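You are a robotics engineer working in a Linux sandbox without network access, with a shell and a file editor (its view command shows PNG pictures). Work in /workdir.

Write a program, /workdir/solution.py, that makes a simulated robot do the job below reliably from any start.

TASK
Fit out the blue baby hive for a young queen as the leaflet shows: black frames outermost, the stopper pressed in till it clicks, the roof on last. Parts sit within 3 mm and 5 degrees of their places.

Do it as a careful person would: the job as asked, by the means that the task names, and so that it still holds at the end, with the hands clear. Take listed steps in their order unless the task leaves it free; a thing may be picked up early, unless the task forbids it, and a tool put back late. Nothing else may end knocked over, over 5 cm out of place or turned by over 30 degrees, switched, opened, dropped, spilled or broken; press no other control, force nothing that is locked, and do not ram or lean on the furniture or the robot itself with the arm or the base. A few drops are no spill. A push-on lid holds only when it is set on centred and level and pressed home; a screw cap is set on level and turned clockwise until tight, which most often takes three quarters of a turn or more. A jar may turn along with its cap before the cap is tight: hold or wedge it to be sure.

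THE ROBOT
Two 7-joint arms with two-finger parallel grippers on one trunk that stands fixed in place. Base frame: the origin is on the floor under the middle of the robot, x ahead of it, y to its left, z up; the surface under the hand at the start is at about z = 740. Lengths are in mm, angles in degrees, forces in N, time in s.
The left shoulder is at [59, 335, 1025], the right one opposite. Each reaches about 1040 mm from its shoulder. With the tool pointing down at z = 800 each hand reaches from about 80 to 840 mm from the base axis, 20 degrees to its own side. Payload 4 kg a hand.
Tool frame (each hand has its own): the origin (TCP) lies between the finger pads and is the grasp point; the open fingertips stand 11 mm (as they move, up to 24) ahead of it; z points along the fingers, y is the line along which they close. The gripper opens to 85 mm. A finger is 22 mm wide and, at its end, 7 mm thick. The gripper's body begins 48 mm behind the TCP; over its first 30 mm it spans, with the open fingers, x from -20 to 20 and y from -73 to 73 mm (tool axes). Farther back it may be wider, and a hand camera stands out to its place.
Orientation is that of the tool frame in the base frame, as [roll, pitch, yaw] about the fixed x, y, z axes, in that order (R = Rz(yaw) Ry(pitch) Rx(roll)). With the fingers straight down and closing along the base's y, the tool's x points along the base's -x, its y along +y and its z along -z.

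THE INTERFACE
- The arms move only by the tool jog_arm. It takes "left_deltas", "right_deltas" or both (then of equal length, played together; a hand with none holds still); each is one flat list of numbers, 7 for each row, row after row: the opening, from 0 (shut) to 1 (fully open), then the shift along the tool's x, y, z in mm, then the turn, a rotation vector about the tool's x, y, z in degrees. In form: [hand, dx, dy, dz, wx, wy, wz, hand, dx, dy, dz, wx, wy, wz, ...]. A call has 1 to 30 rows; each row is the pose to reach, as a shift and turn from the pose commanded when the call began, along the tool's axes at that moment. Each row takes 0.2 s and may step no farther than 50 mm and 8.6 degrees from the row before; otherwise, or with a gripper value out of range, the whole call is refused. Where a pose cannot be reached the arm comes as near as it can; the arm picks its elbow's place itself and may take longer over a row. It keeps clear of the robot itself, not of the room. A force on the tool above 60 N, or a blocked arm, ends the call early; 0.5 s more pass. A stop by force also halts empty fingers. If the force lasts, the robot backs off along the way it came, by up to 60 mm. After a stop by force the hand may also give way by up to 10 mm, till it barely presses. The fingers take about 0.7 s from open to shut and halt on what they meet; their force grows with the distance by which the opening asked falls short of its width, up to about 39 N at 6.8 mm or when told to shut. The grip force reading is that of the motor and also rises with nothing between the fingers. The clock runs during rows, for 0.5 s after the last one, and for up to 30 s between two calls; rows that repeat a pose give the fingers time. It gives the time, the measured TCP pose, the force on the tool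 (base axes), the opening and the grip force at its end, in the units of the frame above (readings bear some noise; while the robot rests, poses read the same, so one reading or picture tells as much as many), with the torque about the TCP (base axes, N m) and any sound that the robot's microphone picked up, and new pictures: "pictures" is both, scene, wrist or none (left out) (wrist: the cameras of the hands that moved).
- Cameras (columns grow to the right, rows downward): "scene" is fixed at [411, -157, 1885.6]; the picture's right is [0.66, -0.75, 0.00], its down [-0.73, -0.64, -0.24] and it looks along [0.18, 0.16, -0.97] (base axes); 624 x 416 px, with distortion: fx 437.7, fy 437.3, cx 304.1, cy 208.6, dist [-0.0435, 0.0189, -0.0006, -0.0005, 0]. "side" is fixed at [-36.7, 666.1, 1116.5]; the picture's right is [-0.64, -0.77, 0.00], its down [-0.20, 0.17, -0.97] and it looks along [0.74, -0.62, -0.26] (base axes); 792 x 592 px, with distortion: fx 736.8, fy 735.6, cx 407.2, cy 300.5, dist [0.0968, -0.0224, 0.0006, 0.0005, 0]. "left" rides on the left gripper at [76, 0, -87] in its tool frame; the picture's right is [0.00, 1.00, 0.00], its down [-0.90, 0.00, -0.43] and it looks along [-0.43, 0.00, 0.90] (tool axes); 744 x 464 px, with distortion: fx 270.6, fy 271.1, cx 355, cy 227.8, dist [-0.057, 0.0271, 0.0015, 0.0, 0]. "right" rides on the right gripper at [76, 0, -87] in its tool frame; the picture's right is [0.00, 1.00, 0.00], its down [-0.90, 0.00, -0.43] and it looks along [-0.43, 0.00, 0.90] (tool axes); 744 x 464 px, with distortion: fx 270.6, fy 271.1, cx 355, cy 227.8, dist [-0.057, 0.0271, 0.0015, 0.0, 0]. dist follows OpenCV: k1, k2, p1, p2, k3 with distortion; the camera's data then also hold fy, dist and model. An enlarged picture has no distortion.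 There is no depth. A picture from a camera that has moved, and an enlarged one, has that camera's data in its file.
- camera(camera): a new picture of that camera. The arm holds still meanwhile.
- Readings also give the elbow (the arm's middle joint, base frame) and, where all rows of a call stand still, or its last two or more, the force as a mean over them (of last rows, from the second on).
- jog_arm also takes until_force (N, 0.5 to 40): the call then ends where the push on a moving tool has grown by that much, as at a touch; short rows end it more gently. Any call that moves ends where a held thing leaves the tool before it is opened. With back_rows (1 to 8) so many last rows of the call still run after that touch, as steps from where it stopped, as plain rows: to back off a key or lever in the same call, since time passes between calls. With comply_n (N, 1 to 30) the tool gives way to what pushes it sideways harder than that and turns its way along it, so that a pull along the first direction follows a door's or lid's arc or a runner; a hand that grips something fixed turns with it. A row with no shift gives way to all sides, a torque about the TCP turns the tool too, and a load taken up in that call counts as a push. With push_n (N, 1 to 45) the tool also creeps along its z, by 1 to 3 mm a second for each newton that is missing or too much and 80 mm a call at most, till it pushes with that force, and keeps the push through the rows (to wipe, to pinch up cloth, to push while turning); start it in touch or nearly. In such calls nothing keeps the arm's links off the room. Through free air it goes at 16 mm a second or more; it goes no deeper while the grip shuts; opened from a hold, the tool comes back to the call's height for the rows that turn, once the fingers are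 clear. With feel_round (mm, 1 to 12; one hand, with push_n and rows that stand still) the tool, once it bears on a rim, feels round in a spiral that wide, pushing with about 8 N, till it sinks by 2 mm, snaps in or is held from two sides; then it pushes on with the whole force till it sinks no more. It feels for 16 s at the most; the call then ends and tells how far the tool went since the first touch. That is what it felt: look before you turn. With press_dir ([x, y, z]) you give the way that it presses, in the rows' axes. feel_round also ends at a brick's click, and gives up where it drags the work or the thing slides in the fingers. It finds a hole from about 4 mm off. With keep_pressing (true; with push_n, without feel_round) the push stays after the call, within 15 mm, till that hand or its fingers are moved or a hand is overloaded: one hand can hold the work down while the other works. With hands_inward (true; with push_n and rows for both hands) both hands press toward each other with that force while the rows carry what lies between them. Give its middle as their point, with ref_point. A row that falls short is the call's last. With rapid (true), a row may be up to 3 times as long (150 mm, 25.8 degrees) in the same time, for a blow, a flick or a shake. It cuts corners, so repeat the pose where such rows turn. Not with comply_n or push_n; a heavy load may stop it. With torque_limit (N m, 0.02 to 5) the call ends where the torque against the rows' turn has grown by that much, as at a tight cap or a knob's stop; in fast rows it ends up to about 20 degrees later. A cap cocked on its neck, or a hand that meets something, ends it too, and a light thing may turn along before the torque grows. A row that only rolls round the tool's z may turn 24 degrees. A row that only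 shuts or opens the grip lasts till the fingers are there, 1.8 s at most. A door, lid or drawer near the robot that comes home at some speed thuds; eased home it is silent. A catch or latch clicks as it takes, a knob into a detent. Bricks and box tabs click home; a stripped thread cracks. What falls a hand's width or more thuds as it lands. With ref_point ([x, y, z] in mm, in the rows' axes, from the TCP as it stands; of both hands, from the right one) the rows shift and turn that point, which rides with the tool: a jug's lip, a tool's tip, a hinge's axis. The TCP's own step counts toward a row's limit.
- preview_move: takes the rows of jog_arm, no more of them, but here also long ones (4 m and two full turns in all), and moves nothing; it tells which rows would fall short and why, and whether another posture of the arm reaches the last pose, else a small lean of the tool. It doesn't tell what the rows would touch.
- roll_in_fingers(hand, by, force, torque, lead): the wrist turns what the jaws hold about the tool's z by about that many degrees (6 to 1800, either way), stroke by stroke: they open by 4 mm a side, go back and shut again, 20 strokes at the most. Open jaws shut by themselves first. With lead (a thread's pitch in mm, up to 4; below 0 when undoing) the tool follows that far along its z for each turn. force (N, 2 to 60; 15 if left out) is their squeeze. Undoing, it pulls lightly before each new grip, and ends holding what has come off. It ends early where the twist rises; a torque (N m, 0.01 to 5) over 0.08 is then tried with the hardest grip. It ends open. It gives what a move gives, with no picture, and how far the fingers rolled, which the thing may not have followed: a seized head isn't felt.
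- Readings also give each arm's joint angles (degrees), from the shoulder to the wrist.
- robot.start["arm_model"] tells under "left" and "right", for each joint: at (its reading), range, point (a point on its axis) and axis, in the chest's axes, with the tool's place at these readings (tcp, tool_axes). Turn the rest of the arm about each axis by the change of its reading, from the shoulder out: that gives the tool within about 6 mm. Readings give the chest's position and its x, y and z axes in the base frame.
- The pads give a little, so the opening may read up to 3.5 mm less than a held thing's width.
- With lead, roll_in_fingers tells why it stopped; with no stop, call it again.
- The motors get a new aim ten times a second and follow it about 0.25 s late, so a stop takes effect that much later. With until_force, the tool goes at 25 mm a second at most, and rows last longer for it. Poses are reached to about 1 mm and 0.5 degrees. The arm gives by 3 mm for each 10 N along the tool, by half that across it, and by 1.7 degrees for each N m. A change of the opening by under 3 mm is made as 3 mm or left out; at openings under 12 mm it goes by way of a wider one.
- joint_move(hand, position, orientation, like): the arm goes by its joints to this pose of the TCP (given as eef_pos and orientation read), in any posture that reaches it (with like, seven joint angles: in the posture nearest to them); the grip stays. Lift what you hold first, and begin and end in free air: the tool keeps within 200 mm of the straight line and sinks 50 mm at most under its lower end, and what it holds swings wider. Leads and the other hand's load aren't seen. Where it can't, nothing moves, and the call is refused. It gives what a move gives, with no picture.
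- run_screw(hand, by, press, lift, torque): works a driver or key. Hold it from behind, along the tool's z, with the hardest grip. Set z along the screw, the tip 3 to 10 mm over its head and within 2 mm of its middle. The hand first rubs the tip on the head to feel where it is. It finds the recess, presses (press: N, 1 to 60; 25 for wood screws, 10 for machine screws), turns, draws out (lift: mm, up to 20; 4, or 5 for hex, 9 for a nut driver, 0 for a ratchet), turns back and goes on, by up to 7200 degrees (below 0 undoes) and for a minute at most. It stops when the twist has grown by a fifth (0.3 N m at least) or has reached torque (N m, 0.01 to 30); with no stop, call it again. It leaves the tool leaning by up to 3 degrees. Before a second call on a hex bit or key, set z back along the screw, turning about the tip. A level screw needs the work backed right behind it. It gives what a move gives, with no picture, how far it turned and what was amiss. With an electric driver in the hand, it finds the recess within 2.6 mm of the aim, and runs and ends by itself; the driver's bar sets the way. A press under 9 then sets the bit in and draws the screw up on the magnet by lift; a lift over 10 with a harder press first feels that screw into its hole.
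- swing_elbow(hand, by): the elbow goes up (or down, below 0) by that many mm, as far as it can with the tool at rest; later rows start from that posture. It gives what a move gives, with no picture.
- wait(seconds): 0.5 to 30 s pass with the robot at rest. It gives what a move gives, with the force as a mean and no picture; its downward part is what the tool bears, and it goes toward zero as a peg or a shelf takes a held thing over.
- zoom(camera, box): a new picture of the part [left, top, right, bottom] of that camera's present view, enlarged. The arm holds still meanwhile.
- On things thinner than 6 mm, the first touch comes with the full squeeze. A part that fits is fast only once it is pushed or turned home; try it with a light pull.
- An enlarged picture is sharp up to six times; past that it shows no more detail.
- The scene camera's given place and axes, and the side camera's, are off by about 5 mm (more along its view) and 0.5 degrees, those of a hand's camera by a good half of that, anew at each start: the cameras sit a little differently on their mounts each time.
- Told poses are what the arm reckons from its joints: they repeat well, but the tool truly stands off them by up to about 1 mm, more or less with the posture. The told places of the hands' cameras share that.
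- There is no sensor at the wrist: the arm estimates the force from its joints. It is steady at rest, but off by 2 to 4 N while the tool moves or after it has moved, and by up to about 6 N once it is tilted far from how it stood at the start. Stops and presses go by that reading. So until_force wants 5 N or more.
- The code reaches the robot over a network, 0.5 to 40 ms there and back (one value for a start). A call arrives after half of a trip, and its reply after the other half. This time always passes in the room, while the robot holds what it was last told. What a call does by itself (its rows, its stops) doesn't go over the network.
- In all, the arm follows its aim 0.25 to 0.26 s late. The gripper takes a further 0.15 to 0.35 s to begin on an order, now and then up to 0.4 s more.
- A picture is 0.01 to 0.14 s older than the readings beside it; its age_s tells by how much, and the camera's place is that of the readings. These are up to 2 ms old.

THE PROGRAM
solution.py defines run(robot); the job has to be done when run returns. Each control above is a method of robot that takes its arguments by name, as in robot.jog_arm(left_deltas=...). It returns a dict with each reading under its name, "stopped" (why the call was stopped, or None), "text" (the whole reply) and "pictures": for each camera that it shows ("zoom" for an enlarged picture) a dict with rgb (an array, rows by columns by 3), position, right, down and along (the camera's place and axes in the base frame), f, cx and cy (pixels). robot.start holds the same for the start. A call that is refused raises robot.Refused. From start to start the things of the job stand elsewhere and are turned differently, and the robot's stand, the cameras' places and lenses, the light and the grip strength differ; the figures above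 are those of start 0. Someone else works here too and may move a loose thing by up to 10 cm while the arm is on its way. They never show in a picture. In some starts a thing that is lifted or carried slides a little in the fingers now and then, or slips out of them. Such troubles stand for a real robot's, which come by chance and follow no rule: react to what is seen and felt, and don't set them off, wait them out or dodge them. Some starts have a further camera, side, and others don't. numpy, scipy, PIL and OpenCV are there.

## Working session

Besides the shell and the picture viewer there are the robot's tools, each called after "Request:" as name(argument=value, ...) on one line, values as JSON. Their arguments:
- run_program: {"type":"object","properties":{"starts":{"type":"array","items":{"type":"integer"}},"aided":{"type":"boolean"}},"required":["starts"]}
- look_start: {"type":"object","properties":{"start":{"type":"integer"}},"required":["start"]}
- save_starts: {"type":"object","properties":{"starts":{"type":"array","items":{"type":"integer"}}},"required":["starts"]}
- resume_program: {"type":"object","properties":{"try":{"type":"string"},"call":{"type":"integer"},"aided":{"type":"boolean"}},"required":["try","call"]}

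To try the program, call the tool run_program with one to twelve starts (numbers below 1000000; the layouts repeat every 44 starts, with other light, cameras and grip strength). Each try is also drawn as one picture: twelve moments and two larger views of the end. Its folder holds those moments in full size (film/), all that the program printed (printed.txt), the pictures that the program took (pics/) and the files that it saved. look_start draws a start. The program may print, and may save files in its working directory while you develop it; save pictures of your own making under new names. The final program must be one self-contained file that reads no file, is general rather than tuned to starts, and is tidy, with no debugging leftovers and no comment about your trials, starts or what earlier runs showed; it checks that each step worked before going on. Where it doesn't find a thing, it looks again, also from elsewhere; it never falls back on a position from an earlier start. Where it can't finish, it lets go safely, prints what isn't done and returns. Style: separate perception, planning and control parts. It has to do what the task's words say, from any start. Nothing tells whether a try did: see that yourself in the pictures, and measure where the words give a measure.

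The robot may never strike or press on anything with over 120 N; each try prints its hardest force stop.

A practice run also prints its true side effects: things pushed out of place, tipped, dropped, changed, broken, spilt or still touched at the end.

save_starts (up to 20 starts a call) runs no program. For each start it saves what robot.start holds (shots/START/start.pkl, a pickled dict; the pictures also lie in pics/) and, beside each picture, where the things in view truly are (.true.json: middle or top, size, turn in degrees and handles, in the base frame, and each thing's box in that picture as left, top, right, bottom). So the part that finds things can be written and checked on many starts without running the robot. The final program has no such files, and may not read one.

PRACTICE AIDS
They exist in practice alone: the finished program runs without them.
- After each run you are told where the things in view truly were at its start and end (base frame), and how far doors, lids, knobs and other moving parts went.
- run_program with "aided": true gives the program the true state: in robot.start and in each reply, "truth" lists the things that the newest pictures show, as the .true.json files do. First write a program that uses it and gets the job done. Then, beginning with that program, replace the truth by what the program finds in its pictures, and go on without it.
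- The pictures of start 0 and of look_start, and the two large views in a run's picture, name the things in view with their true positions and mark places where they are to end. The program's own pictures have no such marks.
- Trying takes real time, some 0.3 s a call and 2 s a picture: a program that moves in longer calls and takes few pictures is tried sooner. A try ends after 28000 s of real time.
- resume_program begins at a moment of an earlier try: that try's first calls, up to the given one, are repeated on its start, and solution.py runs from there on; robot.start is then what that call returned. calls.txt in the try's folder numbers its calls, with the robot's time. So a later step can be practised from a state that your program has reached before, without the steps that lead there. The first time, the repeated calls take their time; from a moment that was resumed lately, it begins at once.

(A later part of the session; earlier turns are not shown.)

```bash
cd /workdir && cat src/d_vision.py
```

```text
# ======================================================================
# Perception
# ======================================================================

# Ranges of log(red / green), log(blue / green) and brightness.
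COLOURS = {
    "blue": ((-1.4, -0.12), (0.05, 0.8), (15, 255)),
    "green": ((-2.5, -0.35), (-2.0, -0.1), (15, 255)),
    "red": ((0.7, 3.0), (-1.1, 0.4), (35, 255)),
    "orange": ((0.42, 1.1), (-3.0, -0.6), (45, 255)),
    "yellow": ((0.0, 0.4), (-3.0, -0.85), (45, 255)),
    "brown": ((0.3, 1.2), (-1.4, -0.05), (20, 220)),
    "wood": ((0.08, 0.55), (-1.5, -0.25), (45, 255)),
    "cream": ((-0.1, 0.2), (-0.6, 0.04), (60, 255)),
    "white": ((-0.16, 0.12), (-0.2, 0.12), (80, 255)),
    "grey": ((-0.14, 0.16), (-0.16, 0.16), (55, 255)),
    "black": ((-0.3, 0.42), (-0.35, 0.45), (0, 100)),
}

# How far a pose may be off, along and about the thing's x, y and z.
STANDING = (4.0, 4.0, 1.0, 1.5, 1.5, 4.0)
ROUGHLY = (4.0, 4.0, 4.0, 1.0, 1.0, 4.0)
SETTLED = (2.0, 2.0, 2.5, 1.5, 1.5, 2.0)
IN_HAND = (2.0, 2.5, 2.5, 3.0, 1.5, 1.5)
NUDGED = (1.5, 1.5, 0.5, 0.15, 0.15, 0.7)
WATCHER_SLACK = (1.0, 1.0, 1.0, 0.15, 0.15, 0.15)


def colour_match(rgb, colour):
    """How well pixels fit a named colour, from 0 to 1."""
    logs = np.log(np.asarray(rgb, np.float32) + 8)
    values = (logs[..., 0] - logs[..., 1], logs[..., 2] - logs[..., 1], rgb.max(-1))
    miss = sum((np.maximum(np.maximum(low - value, value - high), 0) / scale) ** 2
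               for value, (low, high), scale in zip(values, COLOURS[colour], (0.07, 0.1, 25)))
    return np.exp(-miss)


def camera_pose(picture):
    axes = np.c_[picture["right"], picture["down"], picture["along"]]
    return pose(nearest_rotation(axes), picture["position"])


class View:
    """An undistorted picture, its camera's pose, and the grippers as they stood."""

    def __init__(self, picture, correction, grippers):
        self.image = picture["rgb"].astype(np.float32)
        self.size = np.array(self.image.shape[1::-1])
        self.told = camera_pose(picture)
        self.pose = self.told @ correction
        self.focal = picture["f"]
        self.principal = np.array([picture["cx"], picture["cy"]])
        self.grippers = grippers

    @property
    def eye(self):
        return self.pose[:3, 3]

    def pixels(self, local):
        return local[..., :2] / np.maximum(local[..., 2:], 1.0) * self.focal + self.principal

    def project(self, points):
        return self.pixels(apply(inv(self.pose), points))

    def sample(self, pixels):
        return cv2.remap(self.image, pixels.astype(np.float32), None, cv2.INTER_LINEAR,
                         borderMode=cv2.BORDER_REPLICATE)

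    def sees(self, points, things):
        """Which points lie in the picture with none of the things before them."""
        local = apply(inv(self.pose), points)
        pixels = self.pixels(local)
        seen = (local[:, 2] > 20) & (pixels > 4).all(1) & (pixels < self.size - 5).all(1)
        for thing in list(things) + self.grippers:
            index, back = np.flatnonzero(seen), inv(thing.pose)
            skin = -1.0 if thing in self.grippers else 0.15
            seen[index] = ~thing.shape.hides(apply(back, points[index]), apply(back, self.eye), skin)
        return seen


class Outline:
    """The edges of one thing that one view should show."""

    def __init__(self, view, thing, others, most=700):
        self.view, self.thing = view, thing
        shape = thing.shape
        rays = unit(apply(inv(thing.pose), view.eye) - shape.edge)
        first, second = (rays * shape.first).sum(1), (rays * shape.second).sum(1)
        border = (first * second < 0) & ~shape.concave
        crease = (np.minimum(first, second) > 0.08) & shape.sharp & ~shape.concave
        across = abs((rays * shape.tangent).sum(1)) < 0.97
        index = np.flatnonzero((border | crease | shape.concave) & across)
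        blockers = [thing] + [other for other in others if other is not thing]
        index = index[view.sees(thing.points(shape.edge[index]), blockers)]
        self.length = len(index) * shape.spacing
        if len(index) > most:
            index = index[np.linspace(0, len(index) - 1, most).astype(int)]
        self.points, self.tangents = shape.edge[index], shape.tangent[index]
        self.outward = unit(shape.first + shape.second)[index]
        self.colours = np.where(border[index], shape.edge_colour[index], "")
        bevel = (shape.first * shape.second).sum(1) > 0.5
        weights = np.where(shape.concave | bevel, 0.25, 0.6)
        self.weights = np.where(border | shape.drawn, 1.0, weights)[index]

    def linearise(self):
        """Projects the points; finds how they move along their normals in the picture."""
        view = self.view
        to_camera = inv(view.pose) @ self.thing.pose
        local = apply(to_camera, self.points)
        self.pixels = view.pixels(local)
        along = unit(view.pixels(apply(to_camera, self.points + 0.1 * self.tangents)) - self.pixels)
        normals = along[:, ::-1] * (-1, 1)
        outward = view.pixels(apply(to_camera, self.points + 0.1 * self.outward)) - self.pixels
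        self.normals = normals * np.where((normals * outward).sum(1) < 0, -1, 1)[:, None]
        depth = local[:, 2:]
        slope = np.c_[self.normals, -(self.normals * local[:, :2]).sum(1, keepdims=True) / depth]
        slope *= view.focal / depth
        own = slope @ to_camera[:3, :3]
        arms = self.points - self.thing.shape.centre
        self.by_thing = np.c_[own, np.radians(np.cross(arms, own))]
        self.by_camera = -np.c_[slope, np.radians(np.cross(local, slope))]
        self.scale = view.focal / np.median(depth)

    def scan(self, reach):
        """Strength and exact offset of the picture's edges within reach pixels of each point."""
        offsets = np.arange(-reach - 4, reach + 5.0)
        line = self.pixels[:, None] + offsets[:, None] * self.normals[:, None]
        along = self.normals[:, None, ::-1] * (-1, 1)
        profile = sum(self.view.sample(line + step * along) for step in (-2.4, -1.2, 0, 1.2, 2.4)) / 5
        slope = np.linalg.norm(profile[:, 4:-2] - profile[:, 2:-4], axis=2)
        before, here, after = slope[:, :-2], slope[:, 1:-1], slope[:, 2:]
        contrast = here / (profile[:, 4:-4].mean(2) + 45)
        strength = np.where((here >= before) & (here > after), contrast ** 2 / (contrast ** 2 + 0.008), 0)
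        for colour in set(self.colours) - {""}:
            rows = self.colours == colour
            strength[rows] *= 0.35 + 0.65 * colour_match(profile[rows, 1:-7], colour)
        exact = 0.5 * (before - after) / np.minimum(before - 2 * here + after, -1e-6)
        return strength, offsets[4:-4] + np.clip(exact, -0.5, 0.5)

    def nearest(self, millimetres):
        """Strength and offset of the most likely edge near each point, and the reach used."""
        reach = max(2, round(millimetres * self.scale))
        strength, offsets = self.scan(reach)
        best = (strength * np.exp(-(offsets / reach) ** 2)).argmax(1)
        rows = np.arange(len(best))
        return strength[rows, best], offsets[rows, best], reach


def outlines(views, thing, others, most=700):
    found = [Outline(view, thing, others, most) for view in views]
    return [outline for outline in found if len(outline.points) >= 4]


def nudge(thing, twist):
    """Shifts a thing along its own axes and turns it about its middle."""
    middle = shift(*thing.shape.centre)
    thing.pose = thing.pose @ middle @ from_twist(twist) @ inv(middle)


def snap(views, thing, others, spread, crowd=1500):
    """Moves a thing, by up to about twice the spread, to where its edges fit best."""
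    spread = np.asarray(spread, float)
    parts = outlines(views, thing, others, most=220)
    if not parts:
        return
    scans = []
    for part in parts:
        part.linearise()
        reach = int(np.clip(2.2 * np.linalg.norm(part.by_thing * spread, axis=1).max(), 4, 110))
        scans.append((part.scan(reach)[0].astype(np.float32), reach))
    total = sum(part.weights.sum() for part in parts)
    random = np.random.default_rng(1)
    tries = random.normal(size=(crowd, 6))
    tries[0] = 0
    extent = max(spread[:3].max(), np.radians(spread[3:].max()) * thing.shape.radius * 0.6)
    for share in (0.3, 0.2, 0.13, 0.08, 0.05):
        score = -0.006 * (tries ** 2).sum(1)
        for part, (strength, reach) in zip(parts, scans):
            blur = max(0.8, share * extent * part.scale)
            table = cv2.dilate(strength, np.ones((1, 2 * round(blur * 0.7) + 1), np.uint8))
            table = cv2.GaussianBlur(table, (2 * round(2 * blur) + 1, 1), 0.7 * blur)
            table = np.pad(table, ((0, 0), (1, 1)))
            columns = np.rint((tries * spread) @ part.by_thing.T).astype(int) + reach + 1
            score += table[np.arange(len(table)), np.clip(columns, 0, 2 * reach + 2)] @ part.weights / total
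        best = tries[np.argsort(-score)[:crowd // 30]]
        tries = np.repeat(best, 30, axis=0) + share * random.normal(size=(30 * len(best), 6))
        tries[::30] = best
    nudge(thing, best[0] * spread)


def refine(views, spreads, others, slack, reaches=(1.5, 1.2, 1.0, 0.8, 0.8)):
    """Least squares fit of things to the edges in views.

    spreads tells how far each thing may be off, and slack how far each view's camera.
    """
    things = list(spreads)
    parts = [part for thing in things for part in outlines(views, thing, others)]
    prior = 1 / np.concatenate([spreads[thing] for thing in things] + list(slack)) ** 2
    state = np.zeros(len(prior))
    starts = [view.pose for view in views]
    for millimetres in reaches:
        normal, gradient = np.diag(prior), -prior * state
        for part in parts:
            part.linearise()
            strength, offsets, reach = part.nearest(millimetres)
            weights = 0.6 * part.weights * strength / (1 + (offsets / max(0.7, reach / 3.5)) ** 2) ** 2
            first = 6 * things.index(part.thing)
            second = 6 * (len(things) + views.index(part.view))
            columns = np.r_[first:first + 6, second:second + 6]
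            jacobian = np.c_[part.by_thing, part.by_camera]
            normal[np.ix_(columns, columns)] += jacobian.T @ (jacobian * weights[:, None])
            gradient[columns] += jacobian.T @ (weights * offsets)
        step = np.linalg.solve(normal, gradient)
        state += step
        for thing, twist in zip(things, step.reshape(-1, 6)):
            nudge(thing, twist)
        for view, start, twist in zip(views, starts, state.reshape(-1, 6)[len(things):]):
            view.pose = start @ from_twist(twist)


@dataclass
class Evidence:
    """How well a thing's pose is borne out: by edges, by colour, and by how many mm of edge."""
    edges: float
    colour: float
    length: float

    @property
    def score(self):
        return self.edges * (0.25 + 0.75 * self.colour) * min(1.0, self.length / 60)

    def __bool__(self):
        return bool(self.edges > 0.42 and self.colour > 0.5 and self.length > 30)


def evidence(views, thing, others):
    parts = outlines(views, thing, others)
    found = total = 0.0
    for part in parts:
        part.linearise()
        strength, offsets, _ = part.nearest(1.0)
        found += part.weights @ (strength * (abs(offsets) < max(1.1, 0.55 * part.scale)))
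        total += part.weights.sum()
    matches = []
    points, colours = thing.points(thing.shape.face), thing.shape.face_colour
    for view in views:
        seen = view.sees(points, [thing] + [other for other in others if other is not thing])
        for colour in set(colours[seen]) - {""}:
            rgb = view.sample(view.project(points[seen & (colours == colour)])[None])[0]
            matches += list(colour_match(rgb, colour))
    return Evidence(found / max(total, 1e-9), float(np.mean(matches)) if matches else 1.0,
                    sum(part.length for part in parts))


def steady(views):
    """The slack of views whose cameras are taken as they are."""
    return [np.full(6, 1e-3) for _ in views]


def fit(views, thing, others, spread):
    """Fits one thing, starting from its present pose."""
    snap(views, thing, others, spread)
    snap(views, thing, others, np.minimum(spread, (1.5, 1.5, 1.5, 2, 2, 2)))
    refine(views, {thing: spread}, others, steady(views))
    return evidence(views, thing, others)


class PlanView:
    """A view redrawn as seen from straight above, true at one height."""

    STEP = 2.0

    def __init__(self, view, height, region):
        (x0, x1), (y0, y1) = region
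        xs, ys = np.arange(x0, x1, self.STEP), np.arange(y0, y1, self.STEP)
        self.grid = np.stack([*np.meshgrid(xs, ys), np.full((len(ys), len(xs)), height)], -1)
        coarse = self.grid[::4, ::4]
        seen = view.sees(coarse.reshape(-1, 3), []).reshape(coarse.shape[:2]).astype(np.float32)
        self.seen = cv2.resize(seen, (len(xs), len(ys)))
        self.image = view.sample(view.project(self.grid))
        level = self.image.mean(2, keepdims=True) + 45
        dx, dy = (cv2.Sobel(self.image, cv2.CV_32F, *order) / level / 4 for order in ((1, 0), (0, 1)))
        xx, yy, xy = (dx * dx).sum(2), (dy * dy).sum(2), (dx * dy).sum(2)
        self.edges = [self.seen * part / (xx + yy + 0.02) for part in (xx - yy, 2 * xy)]

    def correlate(self, image, points, weights):
        cells = np.rint(points[:, :2] / self.STEP).astype(int)
        half = abs(cells).max() + 1
        kernel = np.zeros((2 * half + 1, 2 * half + 1), np.float32)
        np.add.at(kernel, (cells[:, 1] + half, cells[:, 0] + half), weights)
        return cv2.filter2D(image, -1, kernel / len(points), borderType=cv2.BORDER_CONSTANT)


def top_pattern(shape, rest):
    """Edges and face points at the height that shows most of a resting shape from above."""
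    eye = apply(inv(rest), UP * 1e4)
    edge, tangent = apply(rest, shape.edge), shape.tangent @ rest[:3, :3].T
    shown = ~shape.hides(shape.edge, eye, -0.0) | ~shape.hides(apply(inv(rest), edge + UP), eye)
    shown &= shape.sharp & (abs(tangent[:, 2]) < 0.6)
    heights = edge[shown, 2]
    height = max(heights, key=lambda z: (abs(heights - z) < 2).sum() + z / 2)
    shown &= abs(edge[:, 2] - height) < 4
    low, high = edge[shown].min(0), edge[shown].max(0)
    cells = np.random.default_rng(2).uniform(low, high, (1500, 3))
    cells[:, 2] = height - 1
    local = apply(inv(rest), cells)
    inside = (shape.distance(local) < 0) & (shape.distance(apply(inv(rest), cells + 6 * UP)) > 0)
    colours = list(shape.edge_colour[shown])
    return height, edge[shown], tangent[shown], cells[inside], max(set(colours), key=colours.count)


def candidates(view, shape, rest, region, yaw_range, count):
    """Likely poses of a shape that rests as given, shifted and turned within a region."""
    height, edge, tangent, face, colour = top_pattern(shape, rest)
    plan = PlanView(view, height, region)
    coloured = (colour_match(plan.image, colour) * plan.seen).astype(np.float32)
    edges = [cv2.GaussianBlur(part, (0, 0), 0.9) for part in plan.edges]
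    span = np.linalg.norm(edge[:, :2], axis=1).max()
    best, best_yaw = np.zeros(plan.seen.shape), np.zeros(plan.seen.shape)
    for yaw in np.arange(0, yaw_range, min(12.0, np.degrees(4.0 / span))):
        points = apply(turn("z", yaw), edge)
        doubled = 2 * (np.arctan2(tangent[:, 1], tangent[:, 0]) + np.radians(yaw + 90))
        score = (plan.correlate(edges[0], points, np.cos(doubled))
                 + plan.correlate(edges[1], points, np.sin(doubled)))
        score = np.maximum(score + 0.1, 0) * (0.1 + plan.correlate(coloured, apply(turn("z", yaw), face), 1))
        best_yaw[score > best] = yaw
        best = np.maximum(best, score)
    poses = []
    for _ in range(count):
        row, column = np.unravel_index(best.argmax(), best.shape)
        poses.append(upright(*plan.grid[row, column, :2], 0, best_yaw[row, column]) @ rest)
        best[max(row - 4, 0):row + 5, max(column - 4, 0):column + 5] = 0
    return poses


def best_match(views, thing, guesses, others, spread):
    """The pose near one of the guesses that the views bear out best, or None."""
    trials = [thing.at(guess) for guess in guesses]
    others = [other for other in others if other is not thing]
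    scored = [(fit(views, trial, others, spread), trial) for trial in trials]
    for proof, trial in sorted(scored, key=lambda pair: -pair[0].score):
        if proof and not overlaps(trial, others):
            return trial.pose
    return None


def mount_error(sightings, hive):
    """How a hand camera sits off its told place, from the hive as seen in several views.

    A sighting is the camera's told pose and the hive's pose in that camera. Also sets the hive.
    """
    middle, start = shift(*hive.shape.centre), hive.pose

    def hive_pose(values):
        level = upright(*start[:2, 3], TABLE_Z, yaw_of(start))
        return level @ from_twist(values[6:])

    def residuals(values):
        back = inv(hive_pose(values) @ middle)
        misses = [to_twist(back @ told @ from_twist(values[:6]) @ seen @ middle)
                  / (0.6, 0.6, 0.6, 0.2, 0.2, 0.2) for told, seen in sightings]
        return np.r_[np.ravel(misses), values / (2.5, 2.5, 3.5, 0.3, 0.3, 0.3, 50, 50, 0.7, 0.1, 0.1, 20)]

    values = least_squares(residuals, np.zeros(12), loss="soft_l1").x
    hive.pose = hive_pose(values)
    return from_twist(values[:6])


class Scene:
    """The things of the job, and which of them rest on which."""

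    def __init__(self):
        self.hive = Thing("hive", HIVE)
        self.board = Thing("comb board", COMB_BOARD)
        self.excluder = Thing("queen excluder", EXCLUDER, symmetry=180)
        self.feeder = Thing("feeder", FEEDER, symmetry=180)
        self.fondants = [Thing("fondant block", FONDANT, symmetry=180) for _ in range(2)]
        self.black_frames = [Thing("black frame", BLACK_FRAME, symmetry=180) for _ in range(2)]
        self.comb_frames = [Thing("comb frame", COMB_FRAME, symmetry=180) for _ in range(3)]
        self.entrance = Thing("entrance slide", ENTRANCE_SLIDE)
        self.vent = Thing("vent slide", VENT_SLIDE)
        self.cover = Thing("inner cover", COVER)
        self.stopper = Thing("stopper", STOPPER, symmetry=1e-3)
        self.roof = Thing("roof", ROOF, symmetry=180)
        self.inner_parts = [*self.black_frames, *self.comb_frames, self.excluder, self.feeder,
                            *self.fondants, self.entrance, self.vent]
        self.top_parts = [self.roof, self.cover, self.stopper]
        self.seats = {}

    def known(self):
        things = [self.hive, self.board, *self.inner_parts, *self.top_parts]
        return [thing for thing in things if thing.pose is not None]

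    def seat(self, part, base):
        self.seats[part] = base, inv(base.pose) @ part.pose

    def follow(self):
        """Takes the things that rest on others along with them."""
        for part, (base, relative) in self.seats.items():
            part.pose = base.pose @ relative

    def riders(self, base):
        direct = [part for part, (under, _) in self.seats.items() if under is base]
        return direct + [rider for part in direct for rider in self.riders(part)]

    def holders(self, thing):
        """The poses in which the comb board's holders would keep a thing."""
        if self.board.pose is None:
            return []
        return [self.board.pose @ shift(*place) for place in HOLDERS.get(thing.shape, ())]

    def others(self, thing):
        """All known things but this one and those that rest on it."""
        left_out = [thing] + self.riders(thing)
        return [other for other in self.known() if other not in left_out]

    def search(self, views, thing, region, spread=STANDING):
        """Looks for a thing that stands anywhere in a region; tells whether it was found."""
        others = self.others(thing)
        found = best_match(views, thing, self.holders(thing), others, spread)
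        if found is None:
            heights = (0.0,) if thing in (self.hive, self.board) else (BOARD_THICKNESS, 0.0)
            spots = [spot for view in views for spot in candidates(
                view, thing.shape, shift(z=TABLE_Z + heights[0]), region, max(thing.symmetry, 1), 4)]
            flips = (0, 180) if thing.symmetry == 360 else (0,)
            guesses = [spot @ upright(0, 0, height - heights[0], flip)
                       for spot in spots for height in heights for flip in flips]
            found = best_match(views, thing, guesses, others, spread)
        if found is not None:
            thing.pose = found
            self.follow()
        return found is not None

    def confirm(self, views, thing, spread=STANDING):
        """Fits a thing near its known pose; tells whether the last view shows it there."""
        known = thing.pose
        fit(views, thing, self.known(), spread)
        seen = bool(evidence(views[-1:], thing, self.known()))
        if not seen:
            thing.pose = known
        self.follow()
        return seen

    def track(self, views, slack, spreads):
        """Fits several things together. Returns those of them that the views don't bear out."""
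        before = {thing: thing.pose for thing in spreads}
        for thing, spread in spreads.items():
            snap(views, thing, self.known(), spread)
            if thing in self.seats:
                self.seat(thing, self.seats[thing][0])
            self.follow()
        refine(views, spreads, self.known(), slack, reaches=(2.0, 1.5, 1.2, 1.0, 0.8, 0.8))
        lost = [thing for thing in spreads if not evidence(views, thing, self.known())]
        for thing in spreads:
            if lost:
                thing.pose = before[thing]
            if thing in self.seats:
                self.seat(thing, self.seats[thing][0])
        self.follow()
        return lost
```

```bash
cd /workdir && cat src/e_plan.py src/f_control.py
```

```text
# ======================================================================
# Planning
# ======================================================================

SHORTEST_STRETCH, LONGEST_STRETCH = 320.0, 715.0
FULL_OPENING = 85.0


def tool_turn(heading, tilt):
    """A tool with its camera on top, the fingers leaning towards the heading by the tilt."""
    return turn("z", heading) @ turn("y", -tilt) @ turn("x", 180)


class Chain:
    """The kinematics of one arm."""

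    def __init__(self, model, chest):
        self.rest, self.limits = np.array(model["at"]), np.array(model["range"])
        self.points = apply(chest, model["point"])
        self.axes = unit(np.array(model["axis"])) @ chest[:3, :3].T
        self.tool = chest @ pose(nearest_rotation(np.transpose(model["tool_axes"])), model["tcp"])
        self.shoulder, self.wrist = self.points[1], apply(inv(self.tool), self.points[5])

    def stretch(self, tool):
        """Distance from shoulder to wrist at a pose of the tool."""
        return np.linalg.norm(apply(tool, self.wrist) - self.shoulder)

    def forward(self, angles):
        turns = Rotation.from_rotvec(self.axes * (angles - self.rest)[:, None], degrees=True)
        link, points, axes = np.eye(4), [], []
        for rotation, point, axis in zip(turns.as_matrix(), self.points, self.axes):
            points.append(apply(link, point))
            axes.append(link[:3, :3] @ axis)
            link = link @ pose(rotation, point - rotation @ point)
        return link @ self.tool, np.array(points), np.array(axes)

    def solve(self, target, liked):
        """Joint angles for a pose of the tool, near the liked ones."""
        angles = np.array(liked, float)
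        for count in range(80):
            tool, points, axes = self.forward(angles)
            error = np.r_[(target[:3, 3] - tool[:3, 3]) / 300,
                          Rotation.from_matrix(target[:3, :3] @ tool[:3, :3].T).as_rotvec()]
            jacobian = np.r_[np.cross(axes, tool[:3, 3] - points).T / 300, axes.T]
            inverse = jacobian.T @ np.linalg.inv(jacobian @ jacobian.T + 1e-3 * np.eye(6))
            step = np.degrees(inverse @ error)
            if count < 60:
                step += 0.3 * (np.eye(7) - inverse @ jacobian) @ (liked - angles)
            step *= min(1.0, 15 / max(abs(step).max(), 1e-9))
            angles = np.clip(angles + step, self.limits[:, 0] + 2, self.limits[:, 1] - 2)
        return angles


@dataclass(frozen=True)
class Grip:
    """A way to hold a part: where the pads' lowest corner lies in it, and how wide it is there."""
    corner: tuple
    width: float
    tilts: tuple = (40, 35, 45, 30, 50)
    heading: float = 90.0

    def tool(self, tilt):
        """The tool's pose in the part's frame."""
        corner = shift(11 * np.sign(tilt), 0, -finger_reach(self.width))
        return shift(*self.corner) @ tool_turn(self.heading, tilt) @ corner

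    @property
    def approach_opening(self):
        return self.width + 14

    @property
    def release_opening(self):
        return max(self.width + 5, 13)


@dataclass(eq=False)
class Step:
    """One line of the leaflet. Gates are offsets from the place at which the part is aligned."""
    part: Thing
    grip: Grip
    base: Thing
    place: np.ndarray
    gates: tuple

    def target(self, offset=(0.0, 0.0, 0.0)):
        return self.base.pose @ shift(*offset) @ self.place


def leaflet(scene):
    """The steps of the job, in their order."""
    def over(*heights):
        return tuple((0.0, 0.0, height) for height in heights)

    hive, black = scene.hive, scene.black_frames
    steps = [Step(scene.excluder, Grip((0, 0, 80), 4), hive, shift(74.2, 0, 10), over(130, 111)),
             Step(scene.feeder, Grip((0, 0, 84), 22.4), hive, shift(99.5, 0, 10), over(130, 111, 56))]
    steps += [Step(fondant, Grip((0, 0, 60), 21), scene.feeder, shift(0, y, 3), over(127, 73))
              for fondant, y in zip(scene.fondants, (22, -22))]
    steps += [Step(frame, Grip((0, 0, 72), 18), hive, shift(x, 0, 20), over(120, 26))
              for frame, x in zip([black[0], *scene.comb_frames, black[1]], NOTCH_X)]
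    steps += [Step(slide, Grip((0, -23, 35), 12), hive, shift(x, -65.3, 11),
                   ((0, -12, 129), (0, -4, 42), (0, 0, 36)))
              for slide, x in zip((scene.entrance, scene.vent), both(GUIDE_X))]
    return steps + [
        Step(scene.cover, Grip((0, 0, 7.5), 16, (35, 30, 40, 25, 45)), hive, shift(z=106), over(34, 15)),
        Step(scene.stopper, Grip((0, 0, 8), 32, (30, 25, 35, 40, 45), 125), scene.cover,
             shift(FEED_HOLE_X), over(34, 12)),
        Step(scene.roof, Grip((0, 0, 41.5), 18, (10, 20, 30, 40, 50, 60), 180), hive,
             shift(z=ROOF_Z), over(140 - ROOF_Z, 121 - ROOF_Z))]


def gripper_at(tool, opening):
    return Thing("gripper", gripper_shape(round(opening)), tool)


def release_height(tool, openings, obstacles, margin=1.2):
    """By how much a tool has to stay above a pose for its fingers to clear the obstacles."""
    for height in np.arange(0.0, 70.0):
        grippers = [gripper_at(shift(z=height) @ tool, opening) for opening in openings]
        if all(clearance(gripper, obstacles) >= margin for gripper in grippers):
            return height
    return 70.0


def strain(chain, tools, spare=0.0):
    """By how many mm the worst of some poses lies outside an arm's easy reach."""
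    stretches = [chain.stretch(tool) for tool in tools]
    return max(0.0, spare + max(max(stretches) - LONGEST_STRETCH, SHORTEST_STRETCH - min(stretches)))


def choose_tilt(chain, grip, poses, obstacles):
    """The grip's first tilt that is clear at the first of a part's poses and reaches them all."""
    def cost(tilt):
        tools = [part_pose @ grip.tool(tilt) for part_pose in poses]
        room = clearance(gripper_at(tools[0], grip.approach_opening), obstacles)
        return strain(chain, tools) + 20 * max(0.0, 2.0 - room)

    return min(grip.tilts, key=cost)


def plan_hive_pose(scene, steps, chains, origin):
    """The pose nearest to the hive's present one at which the arms reach all places.

    It stays near the hive's origin, clear of the other things and no farther back than it was.
    """
    hive, demands = scene.hive, []
    places = {step.part: step.place for step in leaflet(scene)}
    for step, chain in zip(steps, chains):
        place = places.get(step.base, np.eye(4)) @ shift(*step.gates[0]) @ step.place
        tools = [step.grip.tool(tilt) for tilt in step.grip.tilts]
        demands.append((chain, np.array([apply(place @ tool, chain.wrist) for tool in tools]),
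                        np.array([chain.stretch(step.part.pose @ tool) for tool in tools])))

    def cost(trial):
        needs = [np.maximum(np.linalg.norm(apply(trial, wrists) - chain.shoulder, axis=1), picks).min()
                 for chain, wrists, picks in demands]
        distance, angle = gap(hive.pose, trial)
        return sum(max(0.0, need - LONGEST_STRETCH) for need in needs) + 0.03 * distance + 0.08 * angle

    fixed = [other for other in scene.others(hive) if clearance(hive, [other]) > -3]
    grasps = [gripper_at(step.part.pose @ step.grip.tool(step.grip.tilts[0]), step.grip.approach_opening)
              for step in steps]
    spaces = [(things, min(room, clearance(hive, things))) for things, room in ((fixed, 15), (grasps, 8))]
    back = max(hive.at(origin).box()[:, 0].max(), hive.box()[:, 0].max()) + 3
    offsets = [(x, y) for x, y in product(range(-40, 41, 8), repeat=2) if np.hypot(x, y) <= 40]
    trials = [shift(x, y) @ origin @ turn("z", yaw) for x, y in offsets for yaw in range(-21, 22, 3)]
    for trial in sorted([hive.pose] + trials, key=cost):
        moved = hive.at(trial)
        if moved.box()[:, 0].max() <= back and all(clearance(moved, things) >= room - 0.5
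                                                   for things, room in spaces):
            return trial
    return hive.pose


# ======================================================================
# Control
# ======================================================================

TRAVEL_Z = TABLE_Z + 140.0
LIKED_POSTURE = (-45.0, 40.0, -70.0, 110.0, 85.0, 45.0, -75.0)
MOST_ROWS = 30
SIGHT_TILT = 15.0


class Trouble(Exception):
    """Something keeps a step from being finished."""


class Slipped(Trouble):
    """A part has left the fingers."""


def eased_path(start, end, step):
    """Poses from start to end, slow at both ends, no more than a step (mm) apart."""
    distance, angle = gap(start, end)
    count = int(np.ceil(1.6 * max(distance / step, angle / min(8.0, step / 4), 0.5)))
    twist = to_twist(inv(start) @ end)
    shares = (1 - np.cos(np.pi * np.arange(1, count + 1) / count)) / 2
    return [start @ from_twist(share * twist) for share in shares] + [end]


class Arm:
    """One arm with its gripper and its camera."""

    def __init__(self, robot, readings, hand):
        self.robot, self.readings, self.hand = robot, readings, hand
        self.side = 1 if hand == "left" else -1
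        chest = pose(nearest_rotation(np.transpose(readings["chest axes"])),
                     readings["chest position"])
        self.chain = Chain(readings["arm_model"][hand], chest)
        self.lens = readings["pictures"][hand]
        self.camera = inv(self.pose) @ camera_pose(self.lens)
        self.mount = np.eye(4)
        self.home = shift(520, 340 * self.side, 1040) @ tool_turn(0, 40)
        self.aim = self.pose
        self.opening = FULL_OPENING
        self.load, self.hold, self.held_width = None, None, None
        self.partner = None

    def read(self, name):
        return self.readings[f"{self.hand}_{name}"]

    @property
    def pose(self):
        rotation = Rotation.from_euler("xyz", self.read("orientation"), degrees=True)
        return pose(rotation.as_matrix(), self.read("eef_pos"))

    @property
    def width(self):
        return self.read("gripper_width")

    def gripper(self):
        return gripper_at(self.pose, self.width)

    def tool_for(self, target):
        """The pose of the tool that brings the load to a target."""
        return target @ inv(self.hold)

    def _note(self, reply):
        self.readings.update(reply)
        if self.load is None:
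            return
        self.load.pose = self.pose @ self.hold
        if self.width < max(0.2, self.held_width - 5):
            part, self.load, self.aim = self.load, None, self.pose
            raise Slipped(f"the {part.name} slipped out of the fingers")

    def _play(self, path, **options):
        """Plays poses as rows; tells whether all of them ran."""
        for first in range(0, len(path), MOST_ROWS):
            poses, back = path[first:first + MOST_ROWS], inv(self.aim)
            rows = [float(value) for target in poses
                    for value in (self.opening / FULL_OPENING, *to_twist(back @ target))]
            reply = self.robot.jog_arm(**{f"{self.hand}_deltas": rows}, **options)
            self.aim = poses[-1]
            self._note(reply)
            if reply["stopped"]:
                self.aim = self.pose
                return False
        return True

    def move(self, *targets, step=45.0, touch=None):
        """Goes straight to each target, or to a touch of that many newtons; tells if it arrived."""
        path = []
        for target in targets:
            path += eased_path(path[-1] if path else self.aim, target, step)
        ran = self._play(path, **({"until_force": touch} if touch else {}))
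        distance, angle = gap(self.pose, targets[-1])
        return ran and distance < 3 and angle < 2

    def set_opening(self, opening):
        if opening != self.opening:
            self.opening = opening
            self._play([self.aim] * 3)

    def take(self, part, squeeze_to):
        """Shuts the fingers on a part and keeps track of it from now on."""
        self.set_opening(squeeze_to)
        self.load, self.hold, self.held_width = part, inv(self.pose) @ part.pose, self.width

    def let_go(self, opening):
        self.load = None
        self.set_opening(opening)

    def raised(self, tool):
        """The pose over this one at which gripper and load pass over everything."""
        moving = [gripper_at(tool, self.width)]
        if self.load:
            moving.append(Thing("load", self.load.shape, tool @ self.hold))
        return shift(z=max(0.0, TRAVEL_Z - min(map(lowest, moving)))) @ tool

    def swing(self, target):
        """Goes through free air by the joints, into a posture with room to work."""
        angles = Rotation.from_matrix(target[:3, :3]).as_euler("xyz", degrees=True)
        posture = self.chain.solve(target, LIKED_POSTURE)
        self._note(self.robot.joint_move(hand=self.hand, position=target[:3, 3].tolist(),
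                                         orientation=angles.tolist(), like=posture.tolist()))
        self.aim = target if gap(self.pose, target)[0] < 2 else self.pose

    def cramped(self):
        angles, (low, high) = np.array(self.read("joint angles")), self.chain.limits.T
        return np.delete(np.minimum(angles - low, high - angles), 3).min() < 12

    def travel(self, target):
        """Goes up, across and down to a target."""
        step = 30.0 if self.load else 45.0
        start, over = self.raised(self.aim), self.raised(target)
        if gap(start, over)[1] < 75 or self.load:
            if self.move(start, over, step=step) and not self.cramped():
                return self.move(target, step=step)
            self.aim = self.pose
        self.move(shift(z=60) @ self.raised(self.aim), step=step)
        self.swing(shift(z=60) @ over)
        return self.move(target, step=step)

    def viewpoint(self, target, distance, heading, elevation):
        """The tool's pose for a look at a point, past the fingers and within easy reach.

        The camera looks along the heading, about so many degrees off the vertical.
        """
        def looking(angle):
            tool = tool_turn(heading, angle + SIGHT_TILT)
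            ray = apply(tool_turn(heading, angle), UP)
            return shift(*(target - distance * ray - apply(tool, self.camera[:3, 3]))) @ tool

        tools = [looking(elevation + change) for change in sorted(range(-30, 41, 5), key=abs)]
        return min(tools, key=lambda tool: strain(self.chain, [tool], spare=25))

    def bearing(self, point):
        """The heading from the shoulder to a point."""
        x, y, _ = point - self.chain.shoulder
        return np.degrees(np.arctan2(y, x))

    def _frame(self, points):
        """The box in the camera's picture that holds the points."""
        size = np.array(self.lens["rgb"].shape[1::-1])
        if points is None:
            return [0, 0, *size.tolist()]
        local = apply(inv(self.pose @ self.camera), points)
        flat = local[:, :2] / np.maximum(local[:, 2:], 10.0)
        spread = np.minimum((flat ** 2).sum(1, keepdims=True), 3.0)
        first, second = self.lens["dist"][:2] if "dist" in self.lens else (0.0, 0.0)
        pixels = flat * (1 + first * spread + second * spread ** 2) * self.lens["f"]
        pixels = np.clip(pixels + (self.lens["cx"], self.lens["cy"]), 0, size)
        low, high = pixels.min(0), pixels.max(0)
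        half = size / 2 * np.clip(((high - low + 24) / size).max(), 0.2, 1.0)
        middle = np.clip((low + high) / 2, half, size - half)
        return np.rint(np.r_[middle - half, middle + half]).astype(int).tolist()

    def look(self, points=None):
        """A view that is enlarged to the points; without points, all that the camera shows."""
        reply = self.robot.zoom(camera=self.hand, box=self._frame(points))
        return View(reply["pictures"]["zoom"], self.mount, [self.gripper(), self.partner.gripper()])
```

```bash
cd /workdir && cat src/g_job.py; cat dev/build.py dev/hooks.py dev/trace.py dev/off.py dev/ov.py
```

```text
# ======================================================================
# The job
# ======================================================================

TOUCH = 6.0
PLACE_TOLERANCE = (2.4, 3.5)
DITHER = ((0, 0), (0, 0), (0, 0.7), (0, -0.7), (0.7, 0), (-0.7, 0), (0.8, 0.8), (-0.8, -0.8))


def around(point, reach):
    return (point[0] - reach, point[0] + reach), (point[1] - reach, point[1] + reach)


class Job:
    def __init__(self, robot):
        readings = dict(robot.start)
        self.left, self.right = Arm(robot, readings, "left"), Arm(robot, readings, "right")
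        self.left.partner, self.right.partner = self.right, self.left
        self.scene = Scene()
        self.steps = leaflet(self.scene)
        self.done = []
        self.hive_origin = None

    def worker(self, step):
        return self.right if step.part in self.scene.top_parts else self.left

    # ---------------------------------------------------------------- finding things

    def park(self, arm):
        if gap(arm.aim, arm.home)[0] > 5:
            arm.travel(arm.home)

    def overview(self, arm, spot, turned_by=0.0):
        """Two views of the table round a spot, from places side by side."""
        spot = np.r_[spot[:2], TABLE_Z + 40]
        middle = arm.viewpoint(spot, 350, arm.bearing(spot) / 2 + turned_by, 10)
        corners = spot + np.array(list(product(both(170), both(200), (-40, 60))))
        views = []
        for aside in both(70 * arm.side):
            arm.travel(middle @ shift(y=aside))
            views.append(arm.look(corners))
        return views

    def find(self, arm, things, spot, spread=STANDING):
        """Searches round a spot, then from other sides and farther off, till all things are found."""
        missing = list(things)
        for x, y, turned_by in ((0, 0, 0), (0, 0, 35), (0, 130, 0), (0, -130, 0), (110, 0, 0), (-110, 0, 0)):
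            middle = np.add(spot[:2], (x, y))
            views = self.overview(arm, middle, arm.side * turned_by)
            missing = [thing for thing in missing
                       if not self.scene.search(views, thing, around(middle, 220), spread)]
            if not missing:
                return
        raise Trouble(f"the {missing[0].name} was not found")

    def calibrate(self, arm):
        """Finds how the hand's camera sits on its mount, from several views of the hive."""
        hive, sightings = self.scene.hive, []
        for heading, elevation, distance in ((-55, 40, 300), (-20, 12, 230), (15, 45, 280), (-10, 25, 340)):
            arm.travel(arm.viewpoint(hive.points((0, 0, 90)), distance, arm.side * heading, elevation))
            view = arm.look(hive.box(8))
            if not self.scene.confirm([view], hive, ROUGHLY):
                self.find(arm, [hive], hive.middle(), ROUGHLY)
                return self.calibrate(arm)
            sightings.append((view.told, inv(view.pose) @ hive.pose))
        arm.mount = mount_error(sightings, hive)

    def survey(self):
        scene = self.scene
        for arm in (self.left, self.right):
            arm.set_opening(FULL_OPENING)
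            arm.swing(arm.home)
        self.find(self.right, [scene.hive], (700, 0), ROUGHLY)
        self.calibrate(self.right)
        self.find(self.right, scene.top_parts, scene.hive.middle() * (0, 1, 0) + (680, -350, 0))
        self.park(self.right)
        self.calibrate(self.left)
        self.find(self.left, [scene.board, *scene.inner_parts], (670, 300))
        for part in scene.inner_parts + scene.top_parts:
            if part.symmetry < 360:
                part.face(yaw_of(scene.hive.pose))
        poses = sorted((fondant.pose for fondant in scene.fondants), key=lambda found: found[0, 3])
        for fondant, found in zip(scene.fondants, poses):
            fondant.pose = found
        self.hive_origin = scene.hive.pose

    def sight(self, arm, thing, tool):
        """Measures a thing from aside and from above a grasp; tells whether it is still there."""
        views = []
        for aside in (80.0 * arm.side, 0.0):
            arm.travel(arm.raised(shift(z=40) @ thing.pose @ tool) @ shift(y=aside))
            views.append(arm.look(thing.box(20)))
            if not self.scene.confirm(views, thing):
                return False
        return True

    # ---------------------------------------------------------------- drawing the hive within reach

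    def draw_hive_near(self):
        scene, hive = self.scene, self.scene.hive
        steps = [step for step in self.steps if step not in self.done]
        chains = [self.worker(step).chain for step in steps]
        for _ in range(3):
            goal = plan_hive_pose(scene, steps, chains, self.hive_origin)
            ends = {end: np.linalg.norm(apply(goal, (end, 0, 0)) - hive.points((end, 0, 0)))
                    for end in both(121)}
            end = max(ends, key=ends.get)
            if ends[end] < 10:
                return
            arm, grip = self.left if end < 0 else self.right, Grip((end, 0, 98), 10)
            self.park(arm.partner)
            tool = grip.tool(choose_tilt(arm.chain, grip, [hive.pose, goal], scene.others(hive)))
            if not self.sight(arm, hive, tool):
                self.find(arm, [hive], hive.middle())
                continue
            arm.set_opening(grip.approach_opening)
            if arm.move(hive.pose @ tool, touch=TOUCH):
                arm.set_opening(0)
                arm.move(goal @ tool, step=8)
                hive.pose = goal
                arm.set_opening(grip.approach_opening)
            arm.move(arm.raised(shift(z=40) @ arm.aim), step=15)
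            arm.set_opening(FULL_OPENING)
            view = arm.look()
            if not scene.confirm([view], hive, (8, 8, 0.5, 0.2, 0.2, 4)):
                self.find(arm, [hive], hive.middle())

    # ---------------------------------------------------------------- picking up

    def pick(self, step):
        arm, part, grip, scene = self.worker(step), step.part, step.grip, self.scene
        for _ in range(5):
            if part.symmetry < 360:
                part.face(yaw_of(scene.hive.pose))
            poses = [part.pose, step.target(step.gates[0])]
            tool = grip.tool(choose_tilt(arm.chain, grip, poses, scene.others(part)))
            arm.set_opening(FULL_OPENING)
            if not self.sight(arm, part, tool):
                self.find(arm, [part], part.middle())
                continue
            arm.set_opening(grip.approach_opening)
            if arm.move(part.pose @ tool, touch=TOUCH):
                arm.take(part, 0)
                if -3.8 < arm.width - grip.width < 1.5 and arm.width > 0.3:
                    scene.seats.pop(part, None)
                    arm.move(shift(z=25) @ arm.aim, step=10)
                    return
                arm.let_go(grip.approach_opening)
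            arm.move(arm.raised(shift(z=40) @ arm.aim), step=15)
        raise Trouble(f"the {part.name} could not be picked up")

    # ---------------------------------------------------------------- putting in place

    def post(self, watcher):
        """Brings the idle hand to where it sees the hive from the side."""
        hive = self.scene.hive
        heading = yaw_of(hive.pose) + 90 - watcher.side * 63
        target = watcher.viewpoint(hive.points((-20 * watcher.side, 0, 120)), 360, heading, 58)
        distance, angle = gap(watcher.aim, target)
        if distance > 25 or angle > 8:
            watcher.set_opening(FULL_OPENING)
            watcher.travel(target)

    def sense(self, step):
        """Measures the held part and what takes it, with the cameras of both hands."""
        arm, part, hive = self.worker(step), step.part, self.scene.hive
        frames = [np.r_[part.box(), hive.box()]] + [part.box(25)] * int(part.shape.radius < 45)
        views = [hand.look(points) for hand in (arm, arm.partner) for points in frames]
        slack = steady(frames) + [WATCHER_SLACK] * len(frames)
        spreads = {hive: NUDGED, step.base: NUDGED, part: IN_HAND}
        lost = self.scene.track(views, slack, spreads)
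        if lost:
            raise Trouble(f"the {lost[0].name} is not where it should be")
        if part.symmetry < 1:
            part.face(yaw_of(arm.pose @ arm.hold))
        arm.hold = inv(arm.pose) @ part.pose

    def align(self, step, gate):
        arm = self.worker(step)
        for _ in range(4):
            self.sense(step)
            distance, angle = gap(step.part.pose, step.target(gate))
            if distance < 1.2 and angle < 0.8:
                return
            arm.move(arm.tool_for(step.target(gate)), step=10, touch=TOUCH)
            if gate == step.gates[0] and distance < 5 and angle < 3:
                return

    def lower(self, step, offset, last_gate):
        """Lowers the part to an offset from its place, trying again wherever it catches."""
        arm = self.worker(step)
        for x, y in DITHER:
            overshoot = 0.0 if offset[2] else 1.0
            arm.move(arm.tool_for(step.target(np.add(offset, (x, y, -overshoot)))), step=10, touch=TOUCH)
            self.sense(step)
            height = (inv(step.target(offset)) @ step.part.pose)[2, 3]
            if height < 1.3:
                return
            back = np.r_[last_gate[:2], min(offset[2] + height + 6, last_gate[2])]
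            arm.move(shift(z=4) @ arm.aim, step=10)
            arm.move(arm.tool_for(step.target(back)), step=10, touch=TOUCH)
            self.align(step, tuple(back))
        raise Trouble(f"the {step.part.name} does not go into its place")

    def place(self, step):
        arm, part, grip, scene = self.worker(step), step.part, step.grip, self.scene
        arm.travel(arm.tool_for(step.target(step.gates[0])))
        self.align(step, step.gates[0])
        for gate in step.gates[1:]:
            arm.move(arm.tool_for(step.target(gate)), step=10, touch=TOUCH)
            self.align(step, gate)
        drop = release_height(arm.tool_for(step.target()), (grip.width, grip.release_opening),
                              scene.others(part))
        if part is scene.stopper:
            self.press_stopper(step)
        else:
            self.lower(step, (0, 0, drop), step.gates[-1])
        arm.let_go(grip.release_opening)
        arm.move(arm.raised(shift(z=40) @ arm.aim), step=12)
        arm.set_opening(FULL_OPENING)
        return drop

    def press_stopper(self, step):
        arm = self.worker(step)
        arm.move(arm.tool_for(step.target((0, 0, -1))), step=5, touch=TOUCH)
        self.sense(step)
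        start = arm.aim
        for force in (10, 20, 30, 40, 48):
            push = inv(start)[:3, :3] @ (-force * UP)
            arm.move(start @ shift(*(push * (0.15, 0.15, 0.3))), step=2)
            self.sense(step)
        arm.move(start, step=3)

    def inspect(self, step, drop):
        """Looks at a part that was let go; tells whether it sits in its place."""
        arm, part, scene = self.worker(step), step.part, self.scene
        points = np.r_[step.part.at(step.target()).box(30)]
        views = [arm.look(points)]
        arm.move(arm.aim @ shift(y=-80.0 * arm.side))
        views += [arm.look(np.r_[points, scene.hive.box()]), arm.partner.look(scene.hive.box(25))]
        guesses = [step.target((0, 0, height)) for height in np.arange(0, drop + 6, 6)]
        found = best_match(views[:2], part, guesses, scene.others(part), SETTLED)
        if found is None:
            return False
        part.pose = found
        scene.track(views, steady(views[:2]) + [WATCHER_SLACK],
                    {scene.hive: NUDGED, step.base: NUDGED, part: (1, 1, 1, 1, 1, 1)})
        if part.symmetry < 360:
            part.face(yaw_of(step.target()))
        middle = shift(*part.shape.centre)
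        distance, angle = gap(step.target() @ middle, part.pose @ middle)
        scene.seat(part, step.base)
        return distance < PLACE_TOLERANCE[0] and angle < PLACE_TOLERANCE[1]

    def fit_part(self, step):
        self.post(self.worker(step).partner)
        self.pick(step)
        drop = self.place(step)
        self.inspect(step, drop)
        self.done.append(step)

    def run(self):
        self.survey()
        self.draw_hive_near()
        for step in self.steps:
            self.fit_part(step)
        for arm in (self.left, self.right):
            self.park(arm)


def run(robot):
    Job(robot).run()
"""python3 dev/build.py [extra.py ...] : concatenates src + dev hooks into solution.py; 'final' for no hooks"""
import sys,glob
src=''.join(open(f).read() for f in sorted(glob.glob('/workdir/src/[a-z]_*.py')))
if sys.argv[1:]!=['final']:
    for f in ['hooks.py']+sys.argv[1:]: src+='\n\n'+open('/workdir/dev/'+f).read()
open('/workdir/solution.py','w').write(src)
compile(src,'solution.py','exec'); print(len(src.splitlines()),'lines')
# ---------------- development hooks ----------------
import pickle, time, os, traceback
np.set_printoptions(suppress=True, linewidth=220, precision=2)
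DEV = dict(n=0, calls=0, views=[], truth={}, t0=time.process_time())
def P(M): return '[%.1f %.1f %.1f | %.1f %.1f %.1f]' % (*M[:3, 3], *Rotation.from_matrix(M[:3, :3]).as_euler('xyz', degrees=True))
def log(*a): print('c%d v%d' % (DEV['calls'], DEV['n']), *a)
class Spy:
    def __init__(s, r): s.r = r; s.start = r.start; s.Refused = r.Refused
    def __getattr__(s, name):
        f = getattr(s.r, name)
        def g(**kw):
            DEV['calls'] += 1
            r = f(**kw)
            for t in r.get('truth', []) or []: DEV['truth'].setdefault(t['name'], []).append((DEV['calls'], t))
            DEV['last_truth'] = r.get('truth')
            if name not in ('zoom', 'camera', 'preview_move'):
                h = kw.get('hand') or ('left' if 'left_deltas' in kw else 'right')
                extra = {k: v for k, v in r.items() if not k.startswith(('left_', 'right_', 'chest')) and 'joints allow' not in k and k not in ('text', 't', 'pictures', 'stopped', 'truth')}
                print('   .c%d' % DEV['calls'], name[:5], h[0], 't%.0f' % r['t'], r[h + '_eef_pos'], 'w', r[h + '_gripper_width'], 'F', r[h + '_ft_force'], 'q', [round(x) for x in r[h + '_joint angles']], {k: v for k, v in kw.items() if k in ('until_force', 'push_n')} or '', r['stopped'] or '', extra or '')
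            return r
        return g
_look = Arm.look
def look(s, points=None):
    v = _look(s, points); DEV['n'] += 1; v.n = DEV['n']; v.hand = s.hand
    v.rec = dict(n=v.n, call=DEV['calls'], hand=s.hand, jpg=cv2.imencode('.jpg', v.image.astype(np.uint8), [cv2.IMWRITE_JPEG_QUALITY, 96, cv2.IMWRITE_JPEG_SAMPLING_FACTOR, cv2.IMWRITE_JPEG_SAMPLING_FACTOR_444])[1], told=v.told, pose=v.pose.copy(), f=v.focal, c=v.principal, tools=[(a.pose, a.width) for a in (s, s.partner)], truth=DEV.get('last_truth'), before=snapshot(), after=None)
    DEV['views'].append((v.rec, v)); flush(4); return v
Arm.look = look
def shape_name(sh): return [k for k, x in globals().items() if x is sh and k.isupper()][0]
def snapshot():
    job = DEV.get('job')
    return [(t.name, shape_name(t.shape), t.pose.copy()) for t in job.scene.known()] if job else []
def mark(views):
    for v in views:
        if hasattr(v, 'rec'): v.rec['after'] = snapshot(); v.rec['pose_after'] = v.pose.copy()
def flush(keep):
    while len(DEV['views']) > keep:
        rec, v = DEV['views'].pop(0)
        with open('views.pkl', 'ab') as f: pickle.dump(rec, f)
def dev_run(robot, main):
    import sys
    out = sys.stdout; sys.stdout = open('log.txt', 'w', buffering=1)
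    try: main(Spy(robot))
    except Exception: traceback.print_exc(file=sys.stdout); traceback.print_exc(file=out, limit=-3)
    finally:
        flush(0); log('cpu', time.process_time() - DEV['t0']); sys.stdout.close(); sys.stdout = out
        print(''.join(l for l in open('log.txt') if l.startswith(('!', 'Not done', 'Done')))[-900:])
def E_(e): return '%.2f/%.2f/%d' % (e.edges, e.colour, e.length)
def wrapm(cls, name, after=None, before=None):
    f = getattr(cls, name)
    def g(s, *a, **k):
        if before: before(s, *a, **k)
        r = f(s, *a, **k)
        if after: after(r, s, *a, **k)
        return r
    setattr(cls, name, g)
def rel(step): return to_twist(inv(step.target()) @ step.part.pose)
def a_confirm(r, s, views, thing, *a): mark(views); log('confirm', thing.name, r, P(thing.pose), E_(evidence(views[-1:], thing, s.known())))
def a_search(r, s, views, thing, *a): mark(views); log('search', thing.name, r and P(thing.pose), r and E_(evidence(views, thing, s.known())))
def a_track(r, s, views, slack, spreads):
    mark(views); log('track', [(t.name, [E_(evidence([v], t, s.known())) for v in views]) for t in spreads], 'slack', to_twist(inv(views[-1].rec['pose']) @ views[-1].pose), 'LOST' if r else '')
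wrapm(Scene, 'confirm', a_confirm); wrapm(Scene, 'search', a_search); wrapm(Scene, 'track', a_track)
wrapm(Job, 'sense', lambda r, s, step, *a: log('  sense', step.part.name, rel(step), 'hive', P(s.scene.hive.pose), 'hold', P(inv(s.worker(step).hold))))
wrapm(Job, 'inspect', lambda r, s, step, drop: (log('inspect', step.part.name, r, 'drop', drop, rel(step)), r or print('! inspect failed', step.part.name, rel(step))))
wrapm(Job, 'calibrate', lambda r, s, arm: log('mount', arm.hand, to_twist(arm.mount), P(s.scene.hive.pose)))
def save_state(s, step=None):
    sc = s.scene; allt = [sc.hive, sc.board, *sc.inner_parts, *sc.top_parts]
    st = dict(poses=[None if t.pose is None else t.pose.tolist() for t in allt], seats=[(allt.index(p), allt.index(b), r.tolist()) for p, (b, r) in sc.seats.items()], done=[s.steps.index(x) for x in s.done], origin=s.hive_origin.tolist(), arms=[(a.mount.tolist(), a.aim.tolist(), a.opening, a.camera.tolist()) for a in (s.left, s.right)], start={k: v for k, v in DEV['start'].items() if k in ('arm_model',)}, lens={h: {k: (np.asarray(v).tolist()) for k, v in DEV['start']['pictures'][h].items() if k != 'rgb'} for h in ('left', 'right')})
    open('state_%d.txt' % DEV['calls'], 'w').write(repr(st))
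wrapm(Job, 'fit_part', before=lambda s, step: (log('======', step.part.name), save_state(s)))
wrapm(Job, '__init__', lambda r, s, robot: DEV.update(job=s, start=robot.start))
_plan = plan_hive_pose
def plan_hive_pose(scene, *a):
    r = _plan(scene, *a); log('hive plan', P(scene.hive.pose), '->', P(r)); return r
_run = run
def run(robot): dev_run(robot, _run)
import time,pickle,sys,json,glob,os
exec(''.join(open(f).read() for f in sorted(glob.glob('/workdir/src/[a-z]_*.py'))))
exec(open('/workdir/dev/show.py').read())
np.set_printoptions(suppress=True,linewidth=220,precision=2)
def P(M): return '[%.1f %.1f %.1f | %.1f %.1f %.1f]' % (*M[:3, 3], *Rotation.from_matrix(M[:3, :3]).as_euler('xyz', degrees=True))
def E(e): return '%.2f/%.2f/%d'%(e.edges,e.colour,e.length)
def rundir(k): return k if os.path.isdir(k) else sorted(glob.glob('/workdir/runs/'+k))[-1]
def records(run):
    out={}
    with open(rundir(run)+'/views.pkl','rb') as f:
        while True:
            try: r=pickle.load(f)
            except EOFError: break
            out[r['n']]=r
    return out
def V(r,after=False):
    t=r['told']
    v=View(dict(rgb=cv2.imdecode(r['jpg'],1),right=t[:3,0],down=t[:3,1],along=t[:3,2],position=t[:3,3],f=r['f'],cx=r['c'][0],cy=r['c'][1]),np.eye(4),[gripper_at(p,w) for p,w in r['tools']])
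    v.pose=r['pose_after'] if after and r.get('after') else r['pose']; v.n=r['n']; return v
def things(r,after=True): return [Thing(n,globals()[s],p) for n,s,p in (r['after'] if after and r.get('after') else r['before'])]
"""ov.py run cols n...   env RAW=1 no overlay, SC scale"""
exec(open('/workdir/dev/off.py').read())
R=records(sys.argv[1]); ims=[]
for n in map(int,sys.argv[3:]):
    v=V(R[n],True); th=things(R[n]); ims.append(overlay(v,[] if os.environ.get('RAW') else th,th,gamma=float(os.environ.get('G',.8)),label='v%d c%d %s'%(n,R[n]['call'],R[n]['hand'])))
sheet(ims,int(sys.argv[2]),sc=float(os.environ.get('SC',1)))
```

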